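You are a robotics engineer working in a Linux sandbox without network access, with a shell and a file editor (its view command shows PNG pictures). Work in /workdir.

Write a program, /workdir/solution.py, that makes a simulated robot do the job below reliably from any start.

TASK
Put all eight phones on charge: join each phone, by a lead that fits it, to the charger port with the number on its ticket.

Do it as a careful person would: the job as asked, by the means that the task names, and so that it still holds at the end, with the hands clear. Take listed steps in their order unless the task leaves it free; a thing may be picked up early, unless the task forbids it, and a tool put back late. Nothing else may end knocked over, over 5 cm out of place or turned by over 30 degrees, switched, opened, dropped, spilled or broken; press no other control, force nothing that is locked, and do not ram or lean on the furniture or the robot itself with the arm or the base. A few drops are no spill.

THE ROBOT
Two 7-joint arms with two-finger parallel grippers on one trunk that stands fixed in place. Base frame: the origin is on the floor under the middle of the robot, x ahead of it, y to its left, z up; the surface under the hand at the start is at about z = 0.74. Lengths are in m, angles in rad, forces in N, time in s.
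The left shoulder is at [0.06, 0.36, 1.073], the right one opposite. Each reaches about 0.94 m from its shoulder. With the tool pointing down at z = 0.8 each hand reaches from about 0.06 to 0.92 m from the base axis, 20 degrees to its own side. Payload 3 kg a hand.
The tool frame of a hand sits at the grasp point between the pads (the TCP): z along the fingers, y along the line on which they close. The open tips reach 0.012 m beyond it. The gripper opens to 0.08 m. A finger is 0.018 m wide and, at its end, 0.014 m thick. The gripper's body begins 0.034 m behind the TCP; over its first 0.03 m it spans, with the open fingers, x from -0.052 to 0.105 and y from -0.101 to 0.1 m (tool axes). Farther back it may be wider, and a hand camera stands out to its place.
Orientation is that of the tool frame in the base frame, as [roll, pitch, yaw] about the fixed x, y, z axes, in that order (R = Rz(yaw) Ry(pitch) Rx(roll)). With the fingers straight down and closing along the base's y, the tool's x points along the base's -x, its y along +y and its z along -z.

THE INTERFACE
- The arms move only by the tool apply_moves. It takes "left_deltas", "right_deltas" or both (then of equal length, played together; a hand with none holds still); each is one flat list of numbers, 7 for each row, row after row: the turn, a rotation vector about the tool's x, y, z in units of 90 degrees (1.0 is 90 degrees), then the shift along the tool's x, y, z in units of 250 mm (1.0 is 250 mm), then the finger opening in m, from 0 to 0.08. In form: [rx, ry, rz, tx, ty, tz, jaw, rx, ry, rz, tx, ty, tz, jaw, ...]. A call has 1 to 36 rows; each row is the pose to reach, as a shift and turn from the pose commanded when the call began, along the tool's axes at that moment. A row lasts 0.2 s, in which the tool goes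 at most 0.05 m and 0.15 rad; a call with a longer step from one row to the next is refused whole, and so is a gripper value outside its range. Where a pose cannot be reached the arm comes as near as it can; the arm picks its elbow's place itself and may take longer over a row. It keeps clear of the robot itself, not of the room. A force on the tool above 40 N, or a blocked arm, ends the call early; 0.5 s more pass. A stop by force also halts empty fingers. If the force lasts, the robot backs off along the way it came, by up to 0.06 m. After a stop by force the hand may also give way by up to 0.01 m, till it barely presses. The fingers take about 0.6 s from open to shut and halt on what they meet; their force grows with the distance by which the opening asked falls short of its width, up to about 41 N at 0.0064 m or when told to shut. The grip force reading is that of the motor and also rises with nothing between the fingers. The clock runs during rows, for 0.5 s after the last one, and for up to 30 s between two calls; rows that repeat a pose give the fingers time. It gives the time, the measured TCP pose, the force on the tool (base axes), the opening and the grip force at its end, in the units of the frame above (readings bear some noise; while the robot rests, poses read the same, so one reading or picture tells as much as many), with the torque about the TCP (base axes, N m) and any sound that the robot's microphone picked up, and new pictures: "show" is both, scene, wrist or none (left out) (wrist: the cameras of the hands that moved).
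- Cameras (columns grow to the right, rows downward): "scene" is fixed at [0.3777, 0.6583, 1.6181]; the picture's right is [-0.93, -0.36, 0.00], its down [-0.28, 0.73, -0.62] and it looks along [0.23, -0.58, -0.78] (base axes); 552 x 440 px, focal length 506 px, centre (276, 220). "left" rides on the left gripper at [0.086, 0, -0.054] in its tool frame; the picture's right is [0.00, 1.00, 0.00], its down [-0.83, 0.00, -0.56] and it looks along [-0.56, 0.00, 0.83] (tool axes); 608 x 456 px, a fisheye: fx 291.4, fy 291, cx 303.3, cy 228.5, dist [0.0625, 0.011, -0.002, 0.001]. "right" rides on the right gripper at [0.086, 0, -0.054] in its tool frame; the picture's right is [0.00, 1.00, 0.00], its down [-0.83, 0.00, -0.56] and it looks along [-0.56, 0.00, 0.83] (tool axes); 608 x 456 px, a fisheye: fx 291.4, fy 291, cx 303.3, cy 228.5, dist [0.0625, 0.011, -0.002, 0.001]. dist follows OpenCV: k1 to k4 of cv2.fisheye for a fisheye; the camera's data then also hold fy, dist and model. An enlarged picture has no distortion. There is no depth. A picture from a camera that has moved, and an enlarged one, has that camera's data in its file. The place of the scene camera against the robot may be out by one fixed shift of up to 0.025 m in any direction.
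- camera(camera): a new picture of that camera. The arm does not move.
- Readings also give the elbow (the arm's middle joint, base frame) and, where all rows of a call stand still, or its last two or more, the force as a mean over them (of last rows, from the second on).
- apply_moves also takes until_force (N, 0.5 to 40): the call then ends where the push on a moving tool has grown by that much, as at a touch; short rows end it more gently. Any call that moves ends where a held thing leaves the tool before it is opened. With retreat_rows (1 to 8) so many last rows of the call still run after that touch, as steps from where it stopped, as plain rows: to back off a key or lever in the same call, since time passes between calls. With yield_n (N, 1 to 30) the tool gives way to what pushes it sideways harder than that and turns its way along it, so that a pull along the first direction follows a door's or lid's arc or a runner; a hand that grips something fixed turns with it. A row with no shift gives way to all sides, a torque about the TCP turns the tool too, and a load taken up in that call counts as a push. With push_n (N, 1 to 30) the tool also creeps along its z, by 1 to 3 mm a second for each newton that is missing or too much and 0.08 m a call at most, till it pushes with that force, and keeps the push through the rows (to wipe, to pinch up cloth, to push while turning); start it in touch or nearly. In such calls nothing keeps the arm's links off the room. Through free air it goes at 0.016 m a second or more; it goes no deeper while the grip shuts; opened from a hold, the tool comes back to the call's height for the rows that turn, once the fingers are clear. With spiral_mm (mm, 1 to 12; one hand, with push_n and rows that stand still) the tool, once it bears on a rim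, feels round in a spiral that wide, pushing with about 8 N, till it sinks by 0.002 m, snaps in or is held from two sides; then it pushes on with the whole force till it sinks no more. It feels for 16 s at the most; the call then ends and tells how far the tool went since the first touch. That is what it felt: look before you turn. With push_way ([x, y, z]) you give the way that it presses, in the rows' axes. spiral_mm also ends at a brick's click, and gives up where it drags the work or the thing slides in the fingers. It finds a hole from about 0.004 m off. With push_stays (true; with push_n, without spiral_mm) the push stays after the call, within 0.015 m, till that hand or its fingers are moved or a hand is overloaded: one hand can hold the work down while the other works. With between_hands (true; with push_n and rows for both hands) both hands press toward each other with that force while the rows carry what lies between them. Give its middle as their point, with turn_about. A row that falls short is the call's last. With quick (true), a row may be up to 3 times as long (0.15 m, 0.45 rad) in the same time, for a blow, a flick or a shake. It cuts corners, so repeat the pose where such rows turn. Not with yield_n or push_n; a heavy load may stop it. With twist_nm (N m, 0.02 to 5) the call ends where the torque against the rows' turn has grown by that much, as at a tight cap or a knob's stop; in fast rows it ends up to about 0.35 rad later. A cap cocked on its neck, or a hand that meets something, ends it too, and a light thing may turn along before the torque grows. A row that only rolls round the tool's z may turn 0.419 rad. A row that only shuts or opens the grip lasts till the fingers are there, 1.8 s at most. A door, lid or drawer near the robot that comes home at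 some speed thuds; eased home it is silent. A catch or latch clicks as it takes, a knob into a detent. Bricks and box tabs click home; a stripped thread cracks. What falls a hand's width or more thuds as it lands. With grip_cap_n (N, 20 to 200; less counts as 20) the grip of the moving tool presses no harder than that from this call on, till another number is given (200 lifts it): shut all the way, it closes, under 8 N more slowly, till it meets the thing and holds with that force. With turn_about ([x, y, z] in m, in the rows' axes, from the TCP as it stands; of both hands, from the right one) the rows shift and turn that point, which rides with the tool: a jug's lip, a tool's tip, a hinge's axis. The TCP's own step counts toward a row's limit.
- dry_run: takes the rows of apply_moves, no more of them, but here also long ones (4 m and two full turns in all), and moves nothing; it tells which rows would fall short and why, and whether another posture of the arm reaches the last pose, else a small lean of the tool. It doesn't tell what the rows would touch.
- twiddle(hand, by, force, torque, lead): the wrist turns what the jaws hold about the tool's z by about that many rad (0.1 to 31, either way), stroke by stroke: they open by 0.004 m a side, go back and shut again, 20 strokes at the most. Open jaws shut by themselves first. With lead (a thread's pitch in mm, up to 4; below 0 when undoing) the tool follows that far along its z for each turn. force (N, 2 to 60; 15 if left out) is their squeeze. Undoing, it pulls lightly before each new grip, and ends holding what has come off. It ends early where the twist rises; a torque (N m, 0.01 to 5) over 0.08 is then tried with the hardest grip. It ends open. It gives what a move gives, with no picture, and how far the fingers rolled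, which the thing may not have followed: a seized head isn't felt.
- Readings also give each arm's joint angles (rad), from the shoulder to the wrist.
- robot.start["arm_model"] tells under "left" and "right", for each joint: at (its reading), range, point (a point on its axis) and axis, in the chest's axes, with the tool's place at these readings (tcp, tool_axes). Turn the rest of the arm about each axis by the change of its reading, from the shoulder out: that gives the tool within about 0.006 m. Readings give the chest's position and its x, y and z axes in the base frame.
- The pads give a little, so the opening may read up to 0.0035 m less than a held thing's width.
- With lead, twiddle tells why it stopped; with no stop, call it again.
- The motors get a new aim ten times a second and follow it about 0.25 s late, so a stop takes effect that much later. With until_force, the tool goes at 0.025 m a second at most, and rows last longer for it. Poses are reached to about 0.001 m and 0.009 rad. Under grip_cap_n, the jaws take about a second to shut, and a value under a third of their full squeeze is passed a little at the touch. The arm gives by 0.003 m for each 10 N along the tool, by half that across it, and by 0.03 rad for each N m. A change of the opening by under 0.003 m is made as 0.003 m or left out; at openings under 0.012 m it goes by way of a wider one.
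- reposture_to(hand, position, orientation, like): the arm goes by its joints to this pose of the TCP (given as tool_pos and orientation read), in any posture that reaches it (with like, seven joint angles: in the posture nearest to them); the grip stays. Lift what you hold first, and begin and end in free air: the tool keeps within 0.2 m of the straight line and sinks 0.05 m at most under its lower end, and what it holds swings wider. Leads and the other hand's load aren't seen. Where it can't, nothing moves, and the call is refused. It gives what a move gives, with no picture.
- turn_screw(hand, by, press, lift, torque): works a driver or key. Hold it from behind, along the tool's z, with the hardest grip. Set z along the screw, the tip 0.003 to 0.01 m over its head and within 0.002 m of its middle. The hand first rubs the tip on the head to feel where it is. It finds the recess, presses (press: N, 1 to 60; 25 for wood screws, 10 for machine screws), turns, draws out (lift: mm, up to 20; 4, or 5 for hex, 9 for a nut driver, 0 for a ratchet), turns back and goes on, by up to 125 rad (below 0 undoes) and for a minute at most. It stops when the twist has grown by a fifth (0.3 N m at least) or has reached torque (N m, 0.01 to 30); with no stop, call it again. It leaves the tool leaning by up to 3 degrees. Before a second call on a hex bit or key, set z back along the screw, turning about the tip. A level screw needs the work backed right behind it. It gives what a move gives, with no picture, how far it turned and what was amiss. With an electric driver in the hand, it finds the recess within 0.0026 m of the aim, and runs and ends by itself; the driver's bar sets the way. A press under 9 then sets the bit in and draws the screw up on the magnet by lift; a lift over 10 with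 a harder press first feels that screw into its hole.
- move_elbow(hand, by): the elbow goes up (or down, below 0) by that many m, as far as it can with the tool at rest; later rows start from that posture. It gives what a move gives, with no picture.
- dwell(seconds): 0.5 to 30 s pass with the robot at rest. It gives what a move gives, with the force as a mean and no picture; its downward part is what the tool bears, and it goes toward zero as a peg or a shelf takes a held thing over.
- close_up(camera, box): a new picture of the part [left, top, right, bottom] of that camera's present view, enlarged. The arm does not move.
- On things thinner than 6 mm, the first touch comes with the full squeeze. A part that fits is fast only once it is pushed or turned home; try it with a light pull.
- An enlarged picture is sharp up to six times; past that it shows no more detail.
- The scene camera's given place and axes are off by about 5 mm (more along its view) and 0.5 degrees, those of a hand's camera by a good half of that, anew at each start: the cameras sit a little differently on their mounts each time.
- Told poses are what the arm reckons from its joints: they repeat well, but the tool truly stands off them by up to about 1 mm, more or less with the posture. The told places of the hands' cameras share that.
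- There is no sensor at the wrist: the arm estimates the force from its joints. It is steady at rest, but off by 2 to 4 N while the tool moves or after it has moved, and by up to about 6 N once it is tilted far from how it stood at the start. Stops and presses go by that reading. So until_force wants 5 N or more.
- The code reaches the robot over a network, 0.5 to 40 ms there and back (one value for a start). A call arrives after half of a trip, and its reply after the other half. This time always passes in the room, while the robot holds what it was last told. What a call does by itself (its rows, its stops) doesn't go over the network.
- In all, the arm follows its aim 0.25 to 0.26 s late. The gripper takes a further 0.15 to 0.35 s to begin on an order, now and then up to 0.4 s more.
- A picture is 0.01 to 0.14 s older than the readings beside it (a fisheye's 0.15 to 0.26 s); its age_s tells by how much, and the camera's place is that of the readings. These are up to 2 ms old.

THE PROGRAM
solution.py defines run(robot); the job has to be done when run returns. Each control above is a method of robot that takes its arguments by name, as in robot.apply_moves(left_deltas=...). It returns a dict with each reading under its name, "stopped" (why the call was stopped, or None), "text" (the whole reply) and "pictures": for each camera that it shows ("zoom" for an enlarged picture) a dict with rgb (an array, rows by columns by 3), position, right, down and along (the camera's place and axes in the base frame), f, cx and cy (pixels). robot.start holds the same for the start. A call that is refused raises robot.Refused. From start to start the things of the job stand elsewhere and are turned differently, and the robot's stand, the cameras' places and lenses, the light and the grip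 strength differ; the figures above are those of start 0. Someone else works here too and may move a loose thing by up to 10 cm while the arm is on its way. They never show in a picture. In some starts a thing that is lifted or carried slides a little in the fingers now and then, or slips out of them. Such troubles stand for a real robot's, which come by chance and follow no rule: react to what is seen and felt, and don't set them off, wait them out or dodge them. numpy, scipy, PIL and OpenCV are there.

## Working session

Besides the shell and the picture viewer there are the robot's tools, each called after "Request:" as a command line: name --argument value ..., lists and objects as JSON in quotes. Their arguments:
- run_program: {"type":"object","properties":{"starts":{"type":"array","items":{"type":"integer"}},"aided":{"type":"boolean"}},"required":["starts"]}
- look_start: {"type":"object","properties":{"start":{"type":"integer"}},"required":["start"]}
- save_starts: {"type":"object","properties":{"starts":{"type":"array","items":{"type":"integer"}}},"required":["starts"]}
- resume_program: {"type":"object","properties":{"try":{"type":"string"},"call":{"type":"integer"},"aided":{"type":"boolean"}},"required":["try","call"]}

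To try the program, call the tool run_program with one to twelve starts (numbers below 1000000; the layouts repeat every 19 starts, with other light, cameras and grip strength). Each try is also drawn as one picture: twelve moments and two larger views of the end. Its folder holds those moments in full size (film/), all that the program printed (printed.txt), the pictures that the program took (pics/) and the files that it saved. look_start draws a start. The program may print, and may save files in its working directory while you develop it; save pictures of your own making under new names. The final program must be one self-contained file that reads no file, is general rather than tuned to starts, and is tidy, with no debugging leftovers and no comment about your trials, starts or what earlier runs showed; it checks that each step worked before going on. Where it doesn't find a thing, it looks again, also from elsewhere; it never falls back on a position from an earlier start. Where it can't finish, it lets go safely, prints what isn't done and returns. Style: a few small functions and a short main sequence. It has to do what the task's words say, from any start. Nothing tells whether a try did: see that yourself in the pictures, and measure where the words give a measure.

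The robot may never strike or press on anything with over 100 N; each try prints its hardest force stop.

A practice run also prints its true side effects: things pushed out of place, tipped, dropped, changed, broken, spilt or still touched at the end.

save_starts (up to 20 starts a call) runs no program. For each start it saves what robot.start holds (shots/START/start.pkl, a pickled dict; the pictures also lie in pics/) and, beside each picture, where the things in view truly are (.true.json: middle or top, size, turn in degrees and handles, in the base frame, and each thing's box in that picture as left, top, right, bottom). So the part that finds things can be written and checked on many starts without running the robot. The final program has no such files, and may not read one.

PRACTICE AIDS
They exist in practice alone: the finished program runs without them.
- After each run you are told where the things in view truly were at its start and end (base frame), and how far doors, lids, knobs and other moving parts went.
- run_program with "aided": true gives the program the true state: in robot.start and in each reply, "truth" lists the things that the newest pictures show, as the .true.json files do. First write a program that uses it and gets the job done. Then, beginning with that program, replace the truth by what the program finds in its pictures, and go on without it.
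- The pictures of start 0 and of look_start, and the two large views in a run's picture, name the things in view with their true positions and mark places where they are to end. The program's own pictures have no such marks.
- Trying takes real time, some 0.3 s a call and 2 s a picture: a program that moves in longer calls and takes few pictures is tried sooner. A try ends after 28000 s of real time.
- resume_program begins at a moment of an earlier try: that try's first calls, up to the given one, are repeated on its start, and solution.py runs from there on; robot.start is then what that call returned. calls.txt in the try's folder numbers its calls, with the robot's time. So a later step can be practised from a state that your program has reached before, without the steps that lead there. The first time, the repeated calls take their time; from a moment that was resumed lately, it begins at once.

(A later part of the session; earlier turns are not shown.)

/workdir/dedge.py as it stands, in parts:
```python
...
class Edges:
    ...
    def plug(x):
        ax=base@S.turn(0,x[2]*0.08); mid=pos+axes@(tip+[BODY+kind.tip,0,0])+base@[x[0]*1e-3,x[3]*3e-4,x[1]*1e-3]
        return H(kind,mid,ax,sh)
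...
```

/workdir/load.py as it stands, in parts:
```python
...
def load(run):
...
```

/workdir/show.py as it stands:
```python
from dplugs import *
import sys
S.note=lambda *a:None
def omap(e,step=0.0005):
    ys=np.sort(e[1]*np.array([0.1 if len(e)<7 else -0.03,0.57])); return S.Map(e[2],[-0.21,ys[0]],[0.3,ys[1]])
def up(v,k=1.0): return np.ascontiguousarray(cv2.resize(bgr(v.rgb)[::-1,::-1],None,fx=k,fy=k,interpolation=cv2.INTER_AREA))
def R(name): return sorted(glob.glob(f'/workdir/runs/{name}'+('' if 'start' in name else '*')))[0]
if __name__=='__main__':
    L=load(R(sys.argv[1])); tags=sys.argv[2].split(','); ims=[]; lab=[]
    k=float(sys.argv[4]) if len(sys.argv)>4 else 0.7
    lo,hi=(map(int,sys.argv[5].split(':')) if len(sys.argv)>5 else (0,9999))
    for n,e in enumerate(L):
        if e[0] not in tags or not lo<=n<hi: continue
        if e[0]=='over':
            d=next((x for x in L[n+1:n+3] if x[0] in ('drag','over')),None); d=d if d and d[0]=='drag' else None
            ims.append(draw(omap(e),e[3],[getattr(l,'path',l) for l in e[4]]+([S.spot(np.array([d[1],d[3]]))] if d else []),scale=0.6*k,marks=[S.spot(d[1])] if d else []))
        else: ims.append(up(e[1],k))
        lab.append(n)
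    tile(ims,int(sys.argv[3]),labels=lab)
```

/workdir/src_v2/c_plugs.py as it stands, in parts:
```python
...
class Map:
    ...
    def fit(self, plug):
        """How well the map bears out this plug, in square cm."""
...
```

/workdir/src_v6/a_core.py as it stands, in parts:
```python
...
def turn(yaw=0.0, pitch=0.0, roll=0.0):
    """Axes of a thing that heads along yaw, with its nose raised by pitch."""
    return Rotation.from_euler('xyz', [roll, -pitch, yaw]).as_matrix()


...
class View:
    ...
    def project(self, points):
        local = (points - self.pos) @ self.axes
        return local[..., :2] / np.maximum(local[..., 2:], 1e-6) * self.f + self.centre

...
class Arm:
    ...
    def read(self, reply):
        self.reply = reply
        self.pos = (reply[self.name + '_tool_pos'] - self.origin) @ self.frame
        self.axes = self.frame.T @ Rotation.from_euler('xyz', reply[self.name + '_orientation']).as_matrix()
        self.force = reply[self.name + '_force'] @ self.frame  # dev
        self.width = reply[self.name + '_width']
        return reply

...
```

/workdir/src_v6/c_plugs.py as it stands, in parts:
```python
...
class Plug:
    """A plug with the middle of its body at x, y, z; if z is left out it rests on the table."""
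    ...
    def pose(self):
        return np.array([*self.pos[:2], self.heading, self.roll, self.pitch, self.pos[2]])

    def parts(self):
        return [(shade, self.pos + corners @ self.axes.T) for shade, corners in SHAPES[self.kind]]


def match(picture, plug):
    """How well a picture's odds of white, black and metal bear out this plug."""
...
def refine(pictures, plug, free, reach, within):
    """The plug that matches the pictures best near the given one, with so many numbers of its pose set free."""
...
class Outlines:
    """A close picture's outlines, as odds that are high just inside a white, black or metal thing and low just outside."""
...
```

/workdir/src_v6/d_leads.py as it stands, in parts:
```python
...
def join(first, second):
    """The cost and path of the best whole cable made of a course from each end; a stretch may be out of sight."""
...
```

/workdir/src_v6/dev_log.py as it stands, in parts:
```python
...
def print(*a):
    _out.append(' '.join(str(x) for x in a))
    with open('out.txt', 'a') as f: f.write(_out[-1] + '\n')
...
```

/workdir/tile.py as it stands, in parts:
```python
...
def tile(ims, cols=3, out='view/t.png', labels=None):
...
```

View /workdir/view/t.png

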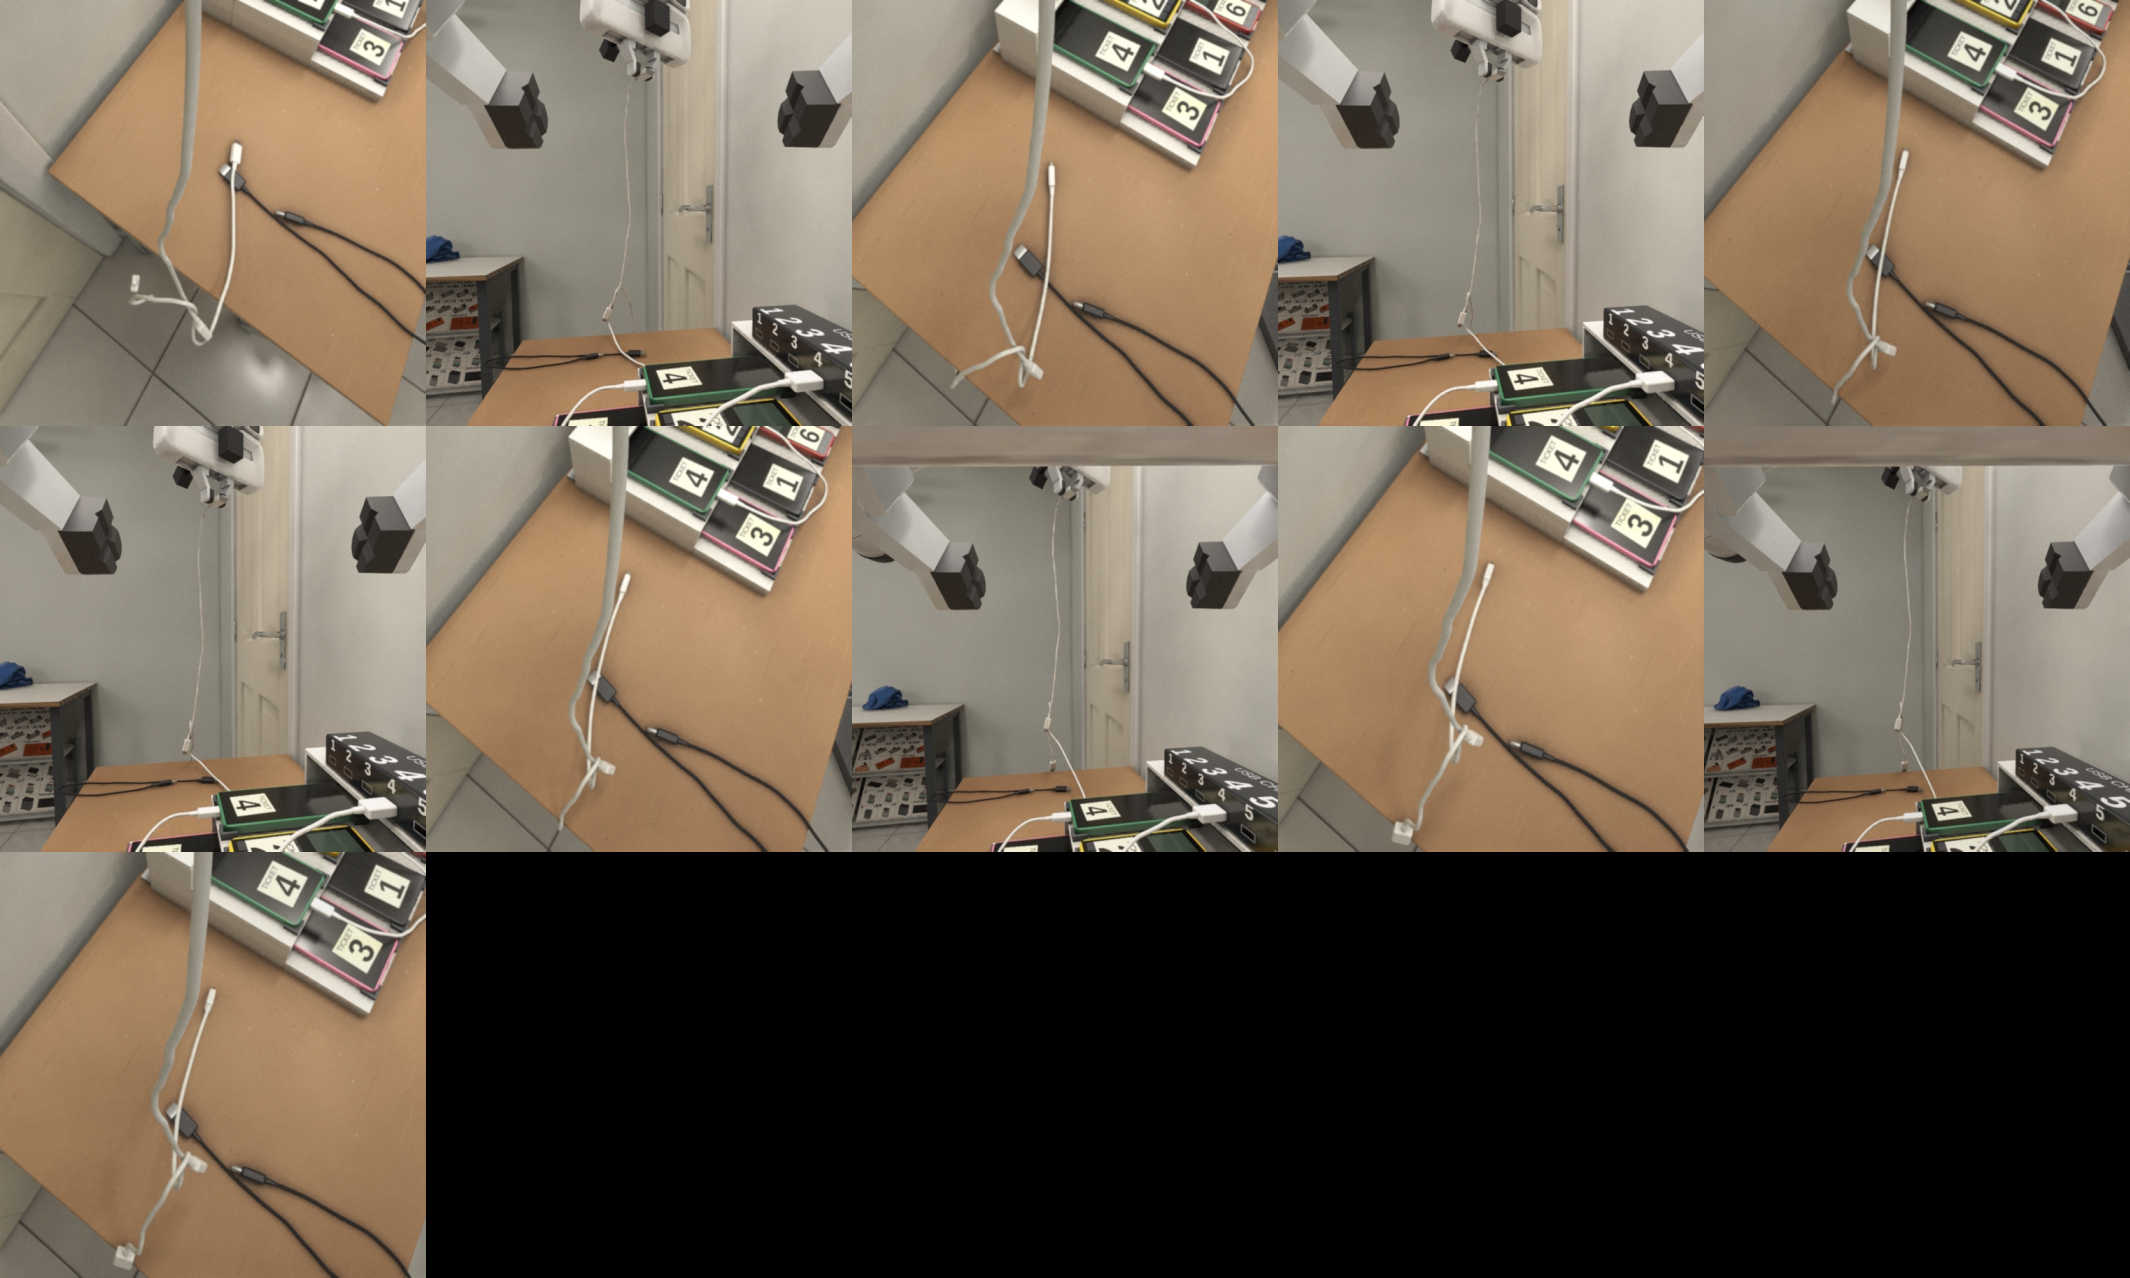

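```bash
cd /workdir && cat > dmoved.py <<'E'
from show import *
import re
for a in sys.argv[1:]:
  for r in sorted(glob.glob('/workdir/runs/'+a+'*')):
    try: L=load(r)
    except Exception: continue
    ov=[n for n,e in enumerate(L) if e[0]=='over']; txt=open(r+'/out.txt').read(); out=[]
    for n,m in zip(ov,ov[1:]):
        if L[n][1]!=L[m][1] or not any(e[0]=='hang' for e in L[n:m]): continue
        pair=[e for e in L[n:m] if e[0]=='pair']
        if not pair: continue
        me=pair[0][3].pos
        others=[l for l in L[n][4] if not any(p and np.linalg.norm(p.pos-me)<0.01 for p in l[0])]
        if not others: continue
        d=[max(min([np.linalg.norm(p.pos-q.pos) for q in L[m][3]]+[1]) for p in l[0] if p) for l in others]
        blk=txt.split('#%d leads'%n)[1].split('way')[0]
        b=re.findall(r'choices (\S+)',blk)
        out.append('%d:%s b%s'%(n,'/'.join('%.0f'%(1e3*x) for x in d),'/'.join(b)))
    print(r[-11:],' | '.join(out))
E
python dmoved.py 044 030
```

```text
044_start35 8:0/0/0 b0.0/1.0/0.0/0.0 | 17:1/1 b0.0/0.0/0.0 | 34:1 b0.0/0.0 | 66:1/1/1 b0.0/0.0/0.0/2.0 | 75:2/2 b0.0/0.0/2.0 | 88:1 b0.0/2.0 | 113:11 b0.0/0.0 | 130:1 b0.0/0.0
044_start36 8:0/5/4 b0.0/0.0/0.0/0.0 | 17:1/5 b0.0/0.0/0.0 | 26:5 b0.0/0.0 | 55:2/2/1 b2.0/0.0/3.0/0.0 | 64:1/0 b2.0/0.0/0.0 | 77:1 b2.0/0.0
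044_start37 8:0/0/0 b2.0/0.0/3.0/0.0 | 21:0/1 b0.0/2.0/0.0 | 32:1 b0.0/2.0 | 80:0/0/0 b0.0/0.0/0.0/1.0 | 89:1/1 b0.0/0.0/1.0 | 102:6 b0.0/1.0
044_start38 8:17/0/0 b0.0/0.0/0.0/1.0 | 19:0/3 b0.0/0.0/1.0 | 56:1 b0.0/0.0 | 83:0/1/1 b1.0/0.0/0.0/2.0 | 94:7/0 b2.0/0.0/3.0 | 111:19/0 b0.5/0.5/0.0 | 122:21 b0.0/0.0 | 139:17 b0.0/2.0 | 158:3 b0.0/3.0 | 177:4 b0.0/3.0 | 196:1 b0.0/0.0 | 210:17 b2.0/0.0
044_start39 8:1/1/1 b1.0/1.0/1.0/0.0 | 17:3/1 b0.0/1.0/1.0 | 26:114 b1.0/1.0 | 63:1 b0.0/0.0 | 67:1 b0.0/0.0 | 91:0/1/0 b0.0/3.0/1.0/0.0 | 103:15/0 b3.0/1.0/0.0
044_start40 8:1/0/0 b3.0/4.0/3.0/0.0 | 21:12/17 b3.0/3.0/4.0 | 30:39 b2.0/2.0 | 41:10/4/9/2/1/2/5 b0.0/4.7/6.6/9.5/3.3/6.6/3.8/4.6 | 61:1/2/1 b4.0/0.0/3.0/0.0 | 70:0/0 b0.0/0.0/0.0 | 83:1 b0.0/0.0
030_start23 8:0/2/1 b3.0/3.0/0.0/0.0 | 22:0/2 b5.0/3.0/0.0 | 33:66 b1.0/1.0 | 64:0/0/0 b0.0/0.0/2.0/1.0 | 73:0/3 b0.0/2.0/1.0 | 90:154 b2.0/1.0
030_start24 8:5/1/1 b0.0/1.0/0.0/0.0 | 19:5/6 b1.0/0.0/0.0 | 107:0/0/0 b0.0/0.0/0.0/1.0 | 116:0/0 b0.0/0.0/1.0 | 130:114 b0.0/1.0
030_start28 8:0/0/1 b0.0/0.0/0.0/2.0 | 17:0/1 b0.0/0.0/0.0 | 26:1 b0.0/0.0 | 61:22/0/0 b1.0/1.0/1.0/0.0 | 76:66/0 b1.0/1.0/0.0 | 87:0 b0.0/0.0 | 102:295 b0.0/0.0
030_start30 8:1/1/1 b0.0/0.0/0.0/0.0 | 21:0/1 b0.0/0.0/0.0 | 119:0/1/0 b0.0/0.0/0.0/0.0 | 128:1/1 b0.0/0.0/0.0 | 141:0 b0.0/0.0
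030_start32 14:0/0/2 b0.0/4.0/1.0/6.0 | 23:42/19 b2.0/1.0/4.0 | 38:32 b0.0/1.0 | 73:0 b2.0/0.0 | 91:1/0/59 b1.0/0.0/0.0/1.0 | 100:0/0 b1.0/0.0/1.0 | 109:143 b1.0/1.0
030_start34 8:1/1/1 b0.0/0.0/0.0/0.0 | 17:1/0 b0.0/0.0/0.0 | 26:0 b0.0/0.0 | 57:0/1/0 b0.0/3.0/0.0/0.0 | 66:1/0 b3.0/0.0/0.0 | 79:1 b0.0/0.0
```

```bash
cd /workdir && cat > dclasp.py <<'E'
from show import *
ims=[];lab=[]
for a in sys.argv[1:]:
    r,ix=a.split(':'); L=load(R(r))
    for n in map(int,ix.split(',')):
        e=L[n]; m=omap(e); me=[x for x in L[n:n+4] if x[0]=='pair'][0][3].pos
        im=bgr(m.rgb).copy(); c=np.int32((me[:2]-m.low)/m.step); cv2.circle(im,(int(c[1]),int(c[0])),36,(0,255,0),2)
        y0=int((0.2-m.low[1])/m.step) if e[1]>0 else int((-0.49-m.low[1])/m.step)
        im=im[170:1000,y0:y0+580][::-1,::-1]
        ims.append(cv2.resize(im,None,fx=0.75,fy=0.75,interpolation=cv2.INTER_AREA)); lab.append(f'{r[-2:]}:{n}')
tile(ims,4,labels=lab)
E
python dclasp.py 044_start39:26,103 030_start32:23,91 044_start40:30 030_start23:33 030_start28:61,76
```

```text
(no output)
```

View /workdir/view/t.png

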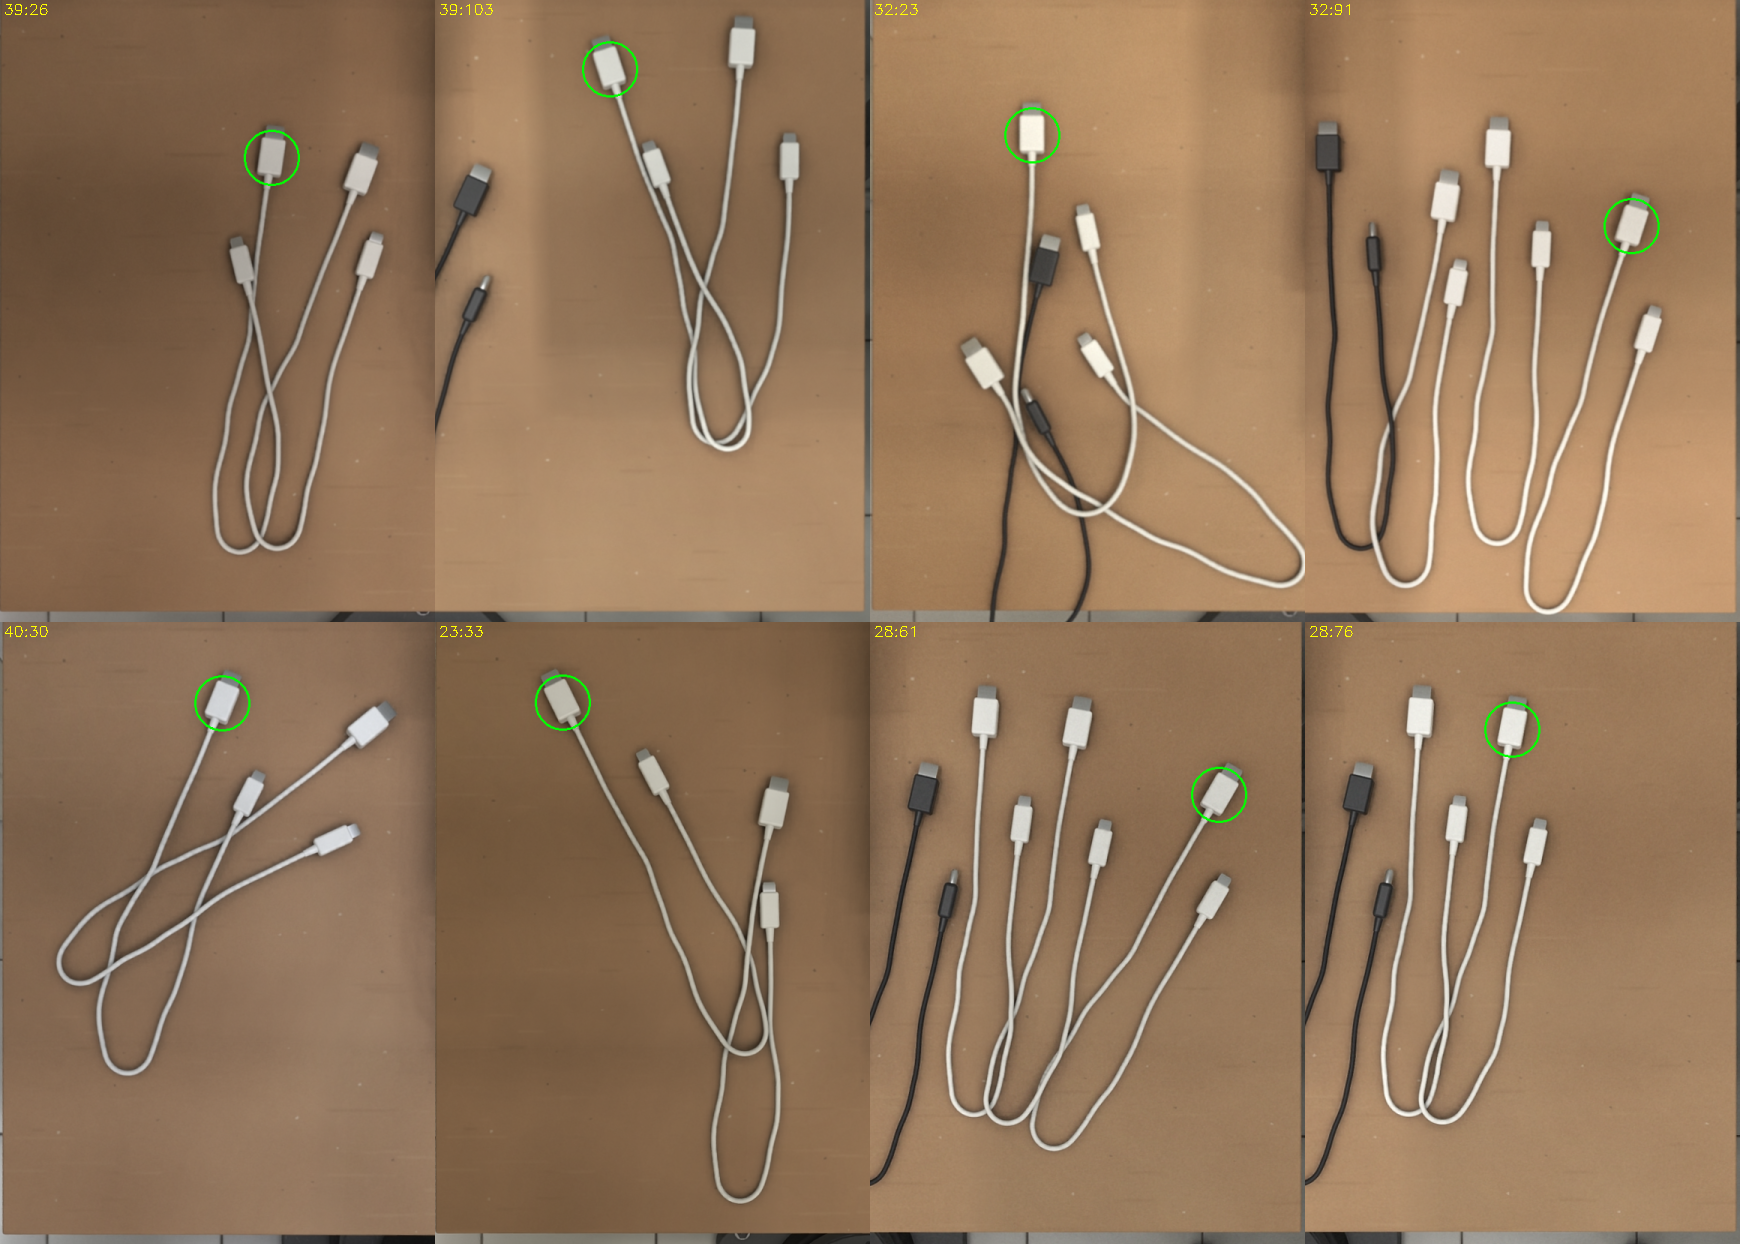

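```bash
cd /workdir && cat > dlow.py <<'E'
from show import *
ims=[];lab=[]
for a in sys.argv[1:]:
  for r in sorted(glob.glob('/workdir/runs/'+a+'*')):
    try: L=load(r)
    except Exception: continue
    for n,e in enumerate(L):
        if e[0]!='pair': continue
        seen=e[4]
        if seen.score>(0.48 if seen.kind.shade==0 else 0.25) and np.linalg.norm((seen.pos-e[3].pos)[:2])<0.012: continue
        for v in e[1:3]:
            im=bgr(v.rgb).copy()
            for sh,c in seen.parts(): cv2.polylines(im,[cv2.convexHull(np.int32(v.project(c)))],True,(0,0,255) if sh==2 else (0,200,0),1)
            c=np.int32(v.project(seen.pos)); k=int(0.03/np.linalg.norm(seen.pos-v.pos)*v.f)
            im=cv2.copyMakeBorder(im,k,k,k,k,0)[c[1]:c[1]+2*k,c[0]:c[0]+2*k]
            ims.append(cv2.resize(im,(200,200),interpolation=cv2.INTER_AREA)[::-1,::-1]); lab.append('%s:%d %.2f'%(r[-2:],n,seen.score))
tile(ims,8,labels=lab)
E
python dlow.py 044 030
```

```text
(no output)
```

View /workdir/view/t.png

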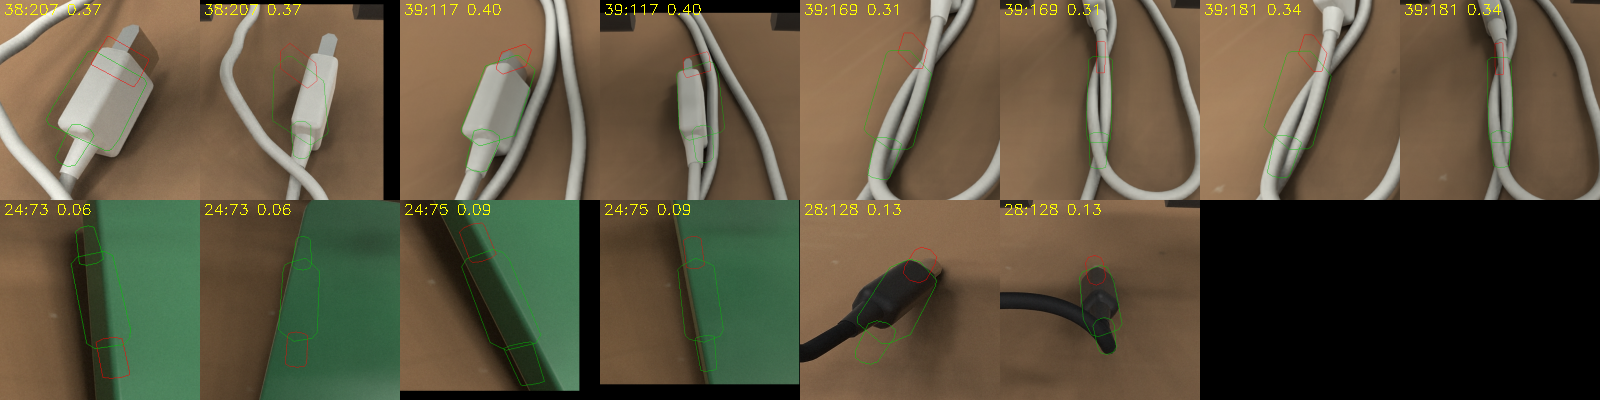

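```bash
cd /workdir && cat > dwide.py <<'E'
from show import *
import time
from itertools import product
def measure(views, plug, pitches, asides):
    rough, sharp = ([S.Outlines(view, plug.pos, blur) for view in views] for blur in (0.001, 0.0003))
    left=S.turn(plug.heading)[:2,1]
    guesses = [max((S.Plug(plug.kind, *plug.pos[:2]+a*left, plug.heading, roll, pitch, z) for z in np.arange(0.004, 0.02, 0.001) for a in asides),
                   key=lambda guess: sum(S.match(picture, guess) for picture in rough))
               for roll in (0, 0.8, -0.8, 1.57)[:2 if plug.kind.name == 'round' else 4] for pitch in pitches]
    fits = [S.refine(sharp, S.refine(rough, guess, 6, 2, 0.15), 6, 0.7, 0.1) for guess in guesses]
    return S.refine(sharp, max(fits, key=lambda fit: fit.score), 6, 0.4, 0.03),[round(f.score,2) for f in fits]
for a,n in (('044_start38',207),('044_start39',117),('030_start28',128),('044_start39',169)):
    e=load(R(a))[n]
    for P,A in (((0,),(0,)),((0,),(-.004,-.002,0,.002,.004)),((-0.35,0.35),(-.004,-.002,0,.002,.004))):
        t=time.time(); s,f=measure(e[1:3],e[3],P,A); print(a,n,e[3].kind.name,'%.2f'%s.score,np.round(s.pose()-e[3].pose(),3),f,'%.1fs'%(time.time()-t))
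E
python dwide.py
```

```text
044_start38 207 A 0.37 [-0.    -0.007 -0.018  0.735 -0.113  0.001] [np.float64(0.37), np.float64(0.11), np.float64(0.21), np.float64(0.22)] 0.8s
044_start38 207 A 0.87 [-0.005 -0.008 -0.277  1.535  0.191  0.007] [np.float64(0.47), np.float64(0.37), np.float64(0.21), np.float64(0.87)] 0.9s
044_start38 207 A 0.87 [-0.005 -0.008 -0.268  1.534  0.179  0.007] [np.float64(0.48), np.float64(0.15), np.float64(0.75), np.float64(0.48), np.float64(0.47), np.float64(0.15), np.float64(0.38), np.float64(0.26)] 2.0s
044_start39 117 C 0.40 [ 0.004 -0.005  0.053 -0.339  0.005  0.007] [np.float64(0.29), np.float64(0.32), np.float64(0.39), np.float64(0.31)] 0.8s
044_start39 117 C 0.32 [-0.007  0.005 -0.151 -1.202 -0.031  0.001] [np.float64(0.29), np.float64(0.32), np.float64(0.32), np.float64(0.31)] 0.9s
044_start39 117 C 0.41 [ 0.006 -0.004  0.057  1.42   0.298  0.002] [np.float64(0.23), np.float64(0.32), np.float64(0.31), np.float64(0.32), np.float64(0.21), np.float64(0.32), np.float64(0.31), np.float64(0.41)] 1.4s
030_start28 128 round 0.13 [-0.001 -0.001  0.11  -0.332 -0.232  0.005] [np.float64(0.13), np.float64(0.13)] 0.4s
030_start28 128 round 0.24 [ 0.    -0.001  0.061  0.723 -0.509  0.006] [np.float64(0.12), np.float64(0.23)] 0.4s
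030_start28 128 round 0.23 [ 0.    -0.     0.084  0.861 -0.506  0.006] [np.float64(0.21), np.float64(0.08), np.float64(0.23), np.float64(0.08)] 0.7s
044_start39 169 C 0.31 [-0.    -0.001 -0.021 -0.002  0.192  0.002] [np.float64(0.17), np.float64(0.29), np.float64(0.28), np.float64(0.31)] 0.6s
044_start39 169 C 0.31 [-0.    -0.001 -0.021 -0.002  0.192  0.002] [np.float64(0.18), np.float64(0.29), np.float64(0.28), np.float64(0.31)] 0.7s
044_start39 169 C 0.35 [ 0.002 -0.004  0.015 -3.133  0.121  0.002] [np.float64(0.17), np.float64(0.17), np.float64(0.19), np.float64(0.32), np.float64(0.29), np.float64(0.26), np.float64(0.34), np.float64(0.32)] 1.6s
```

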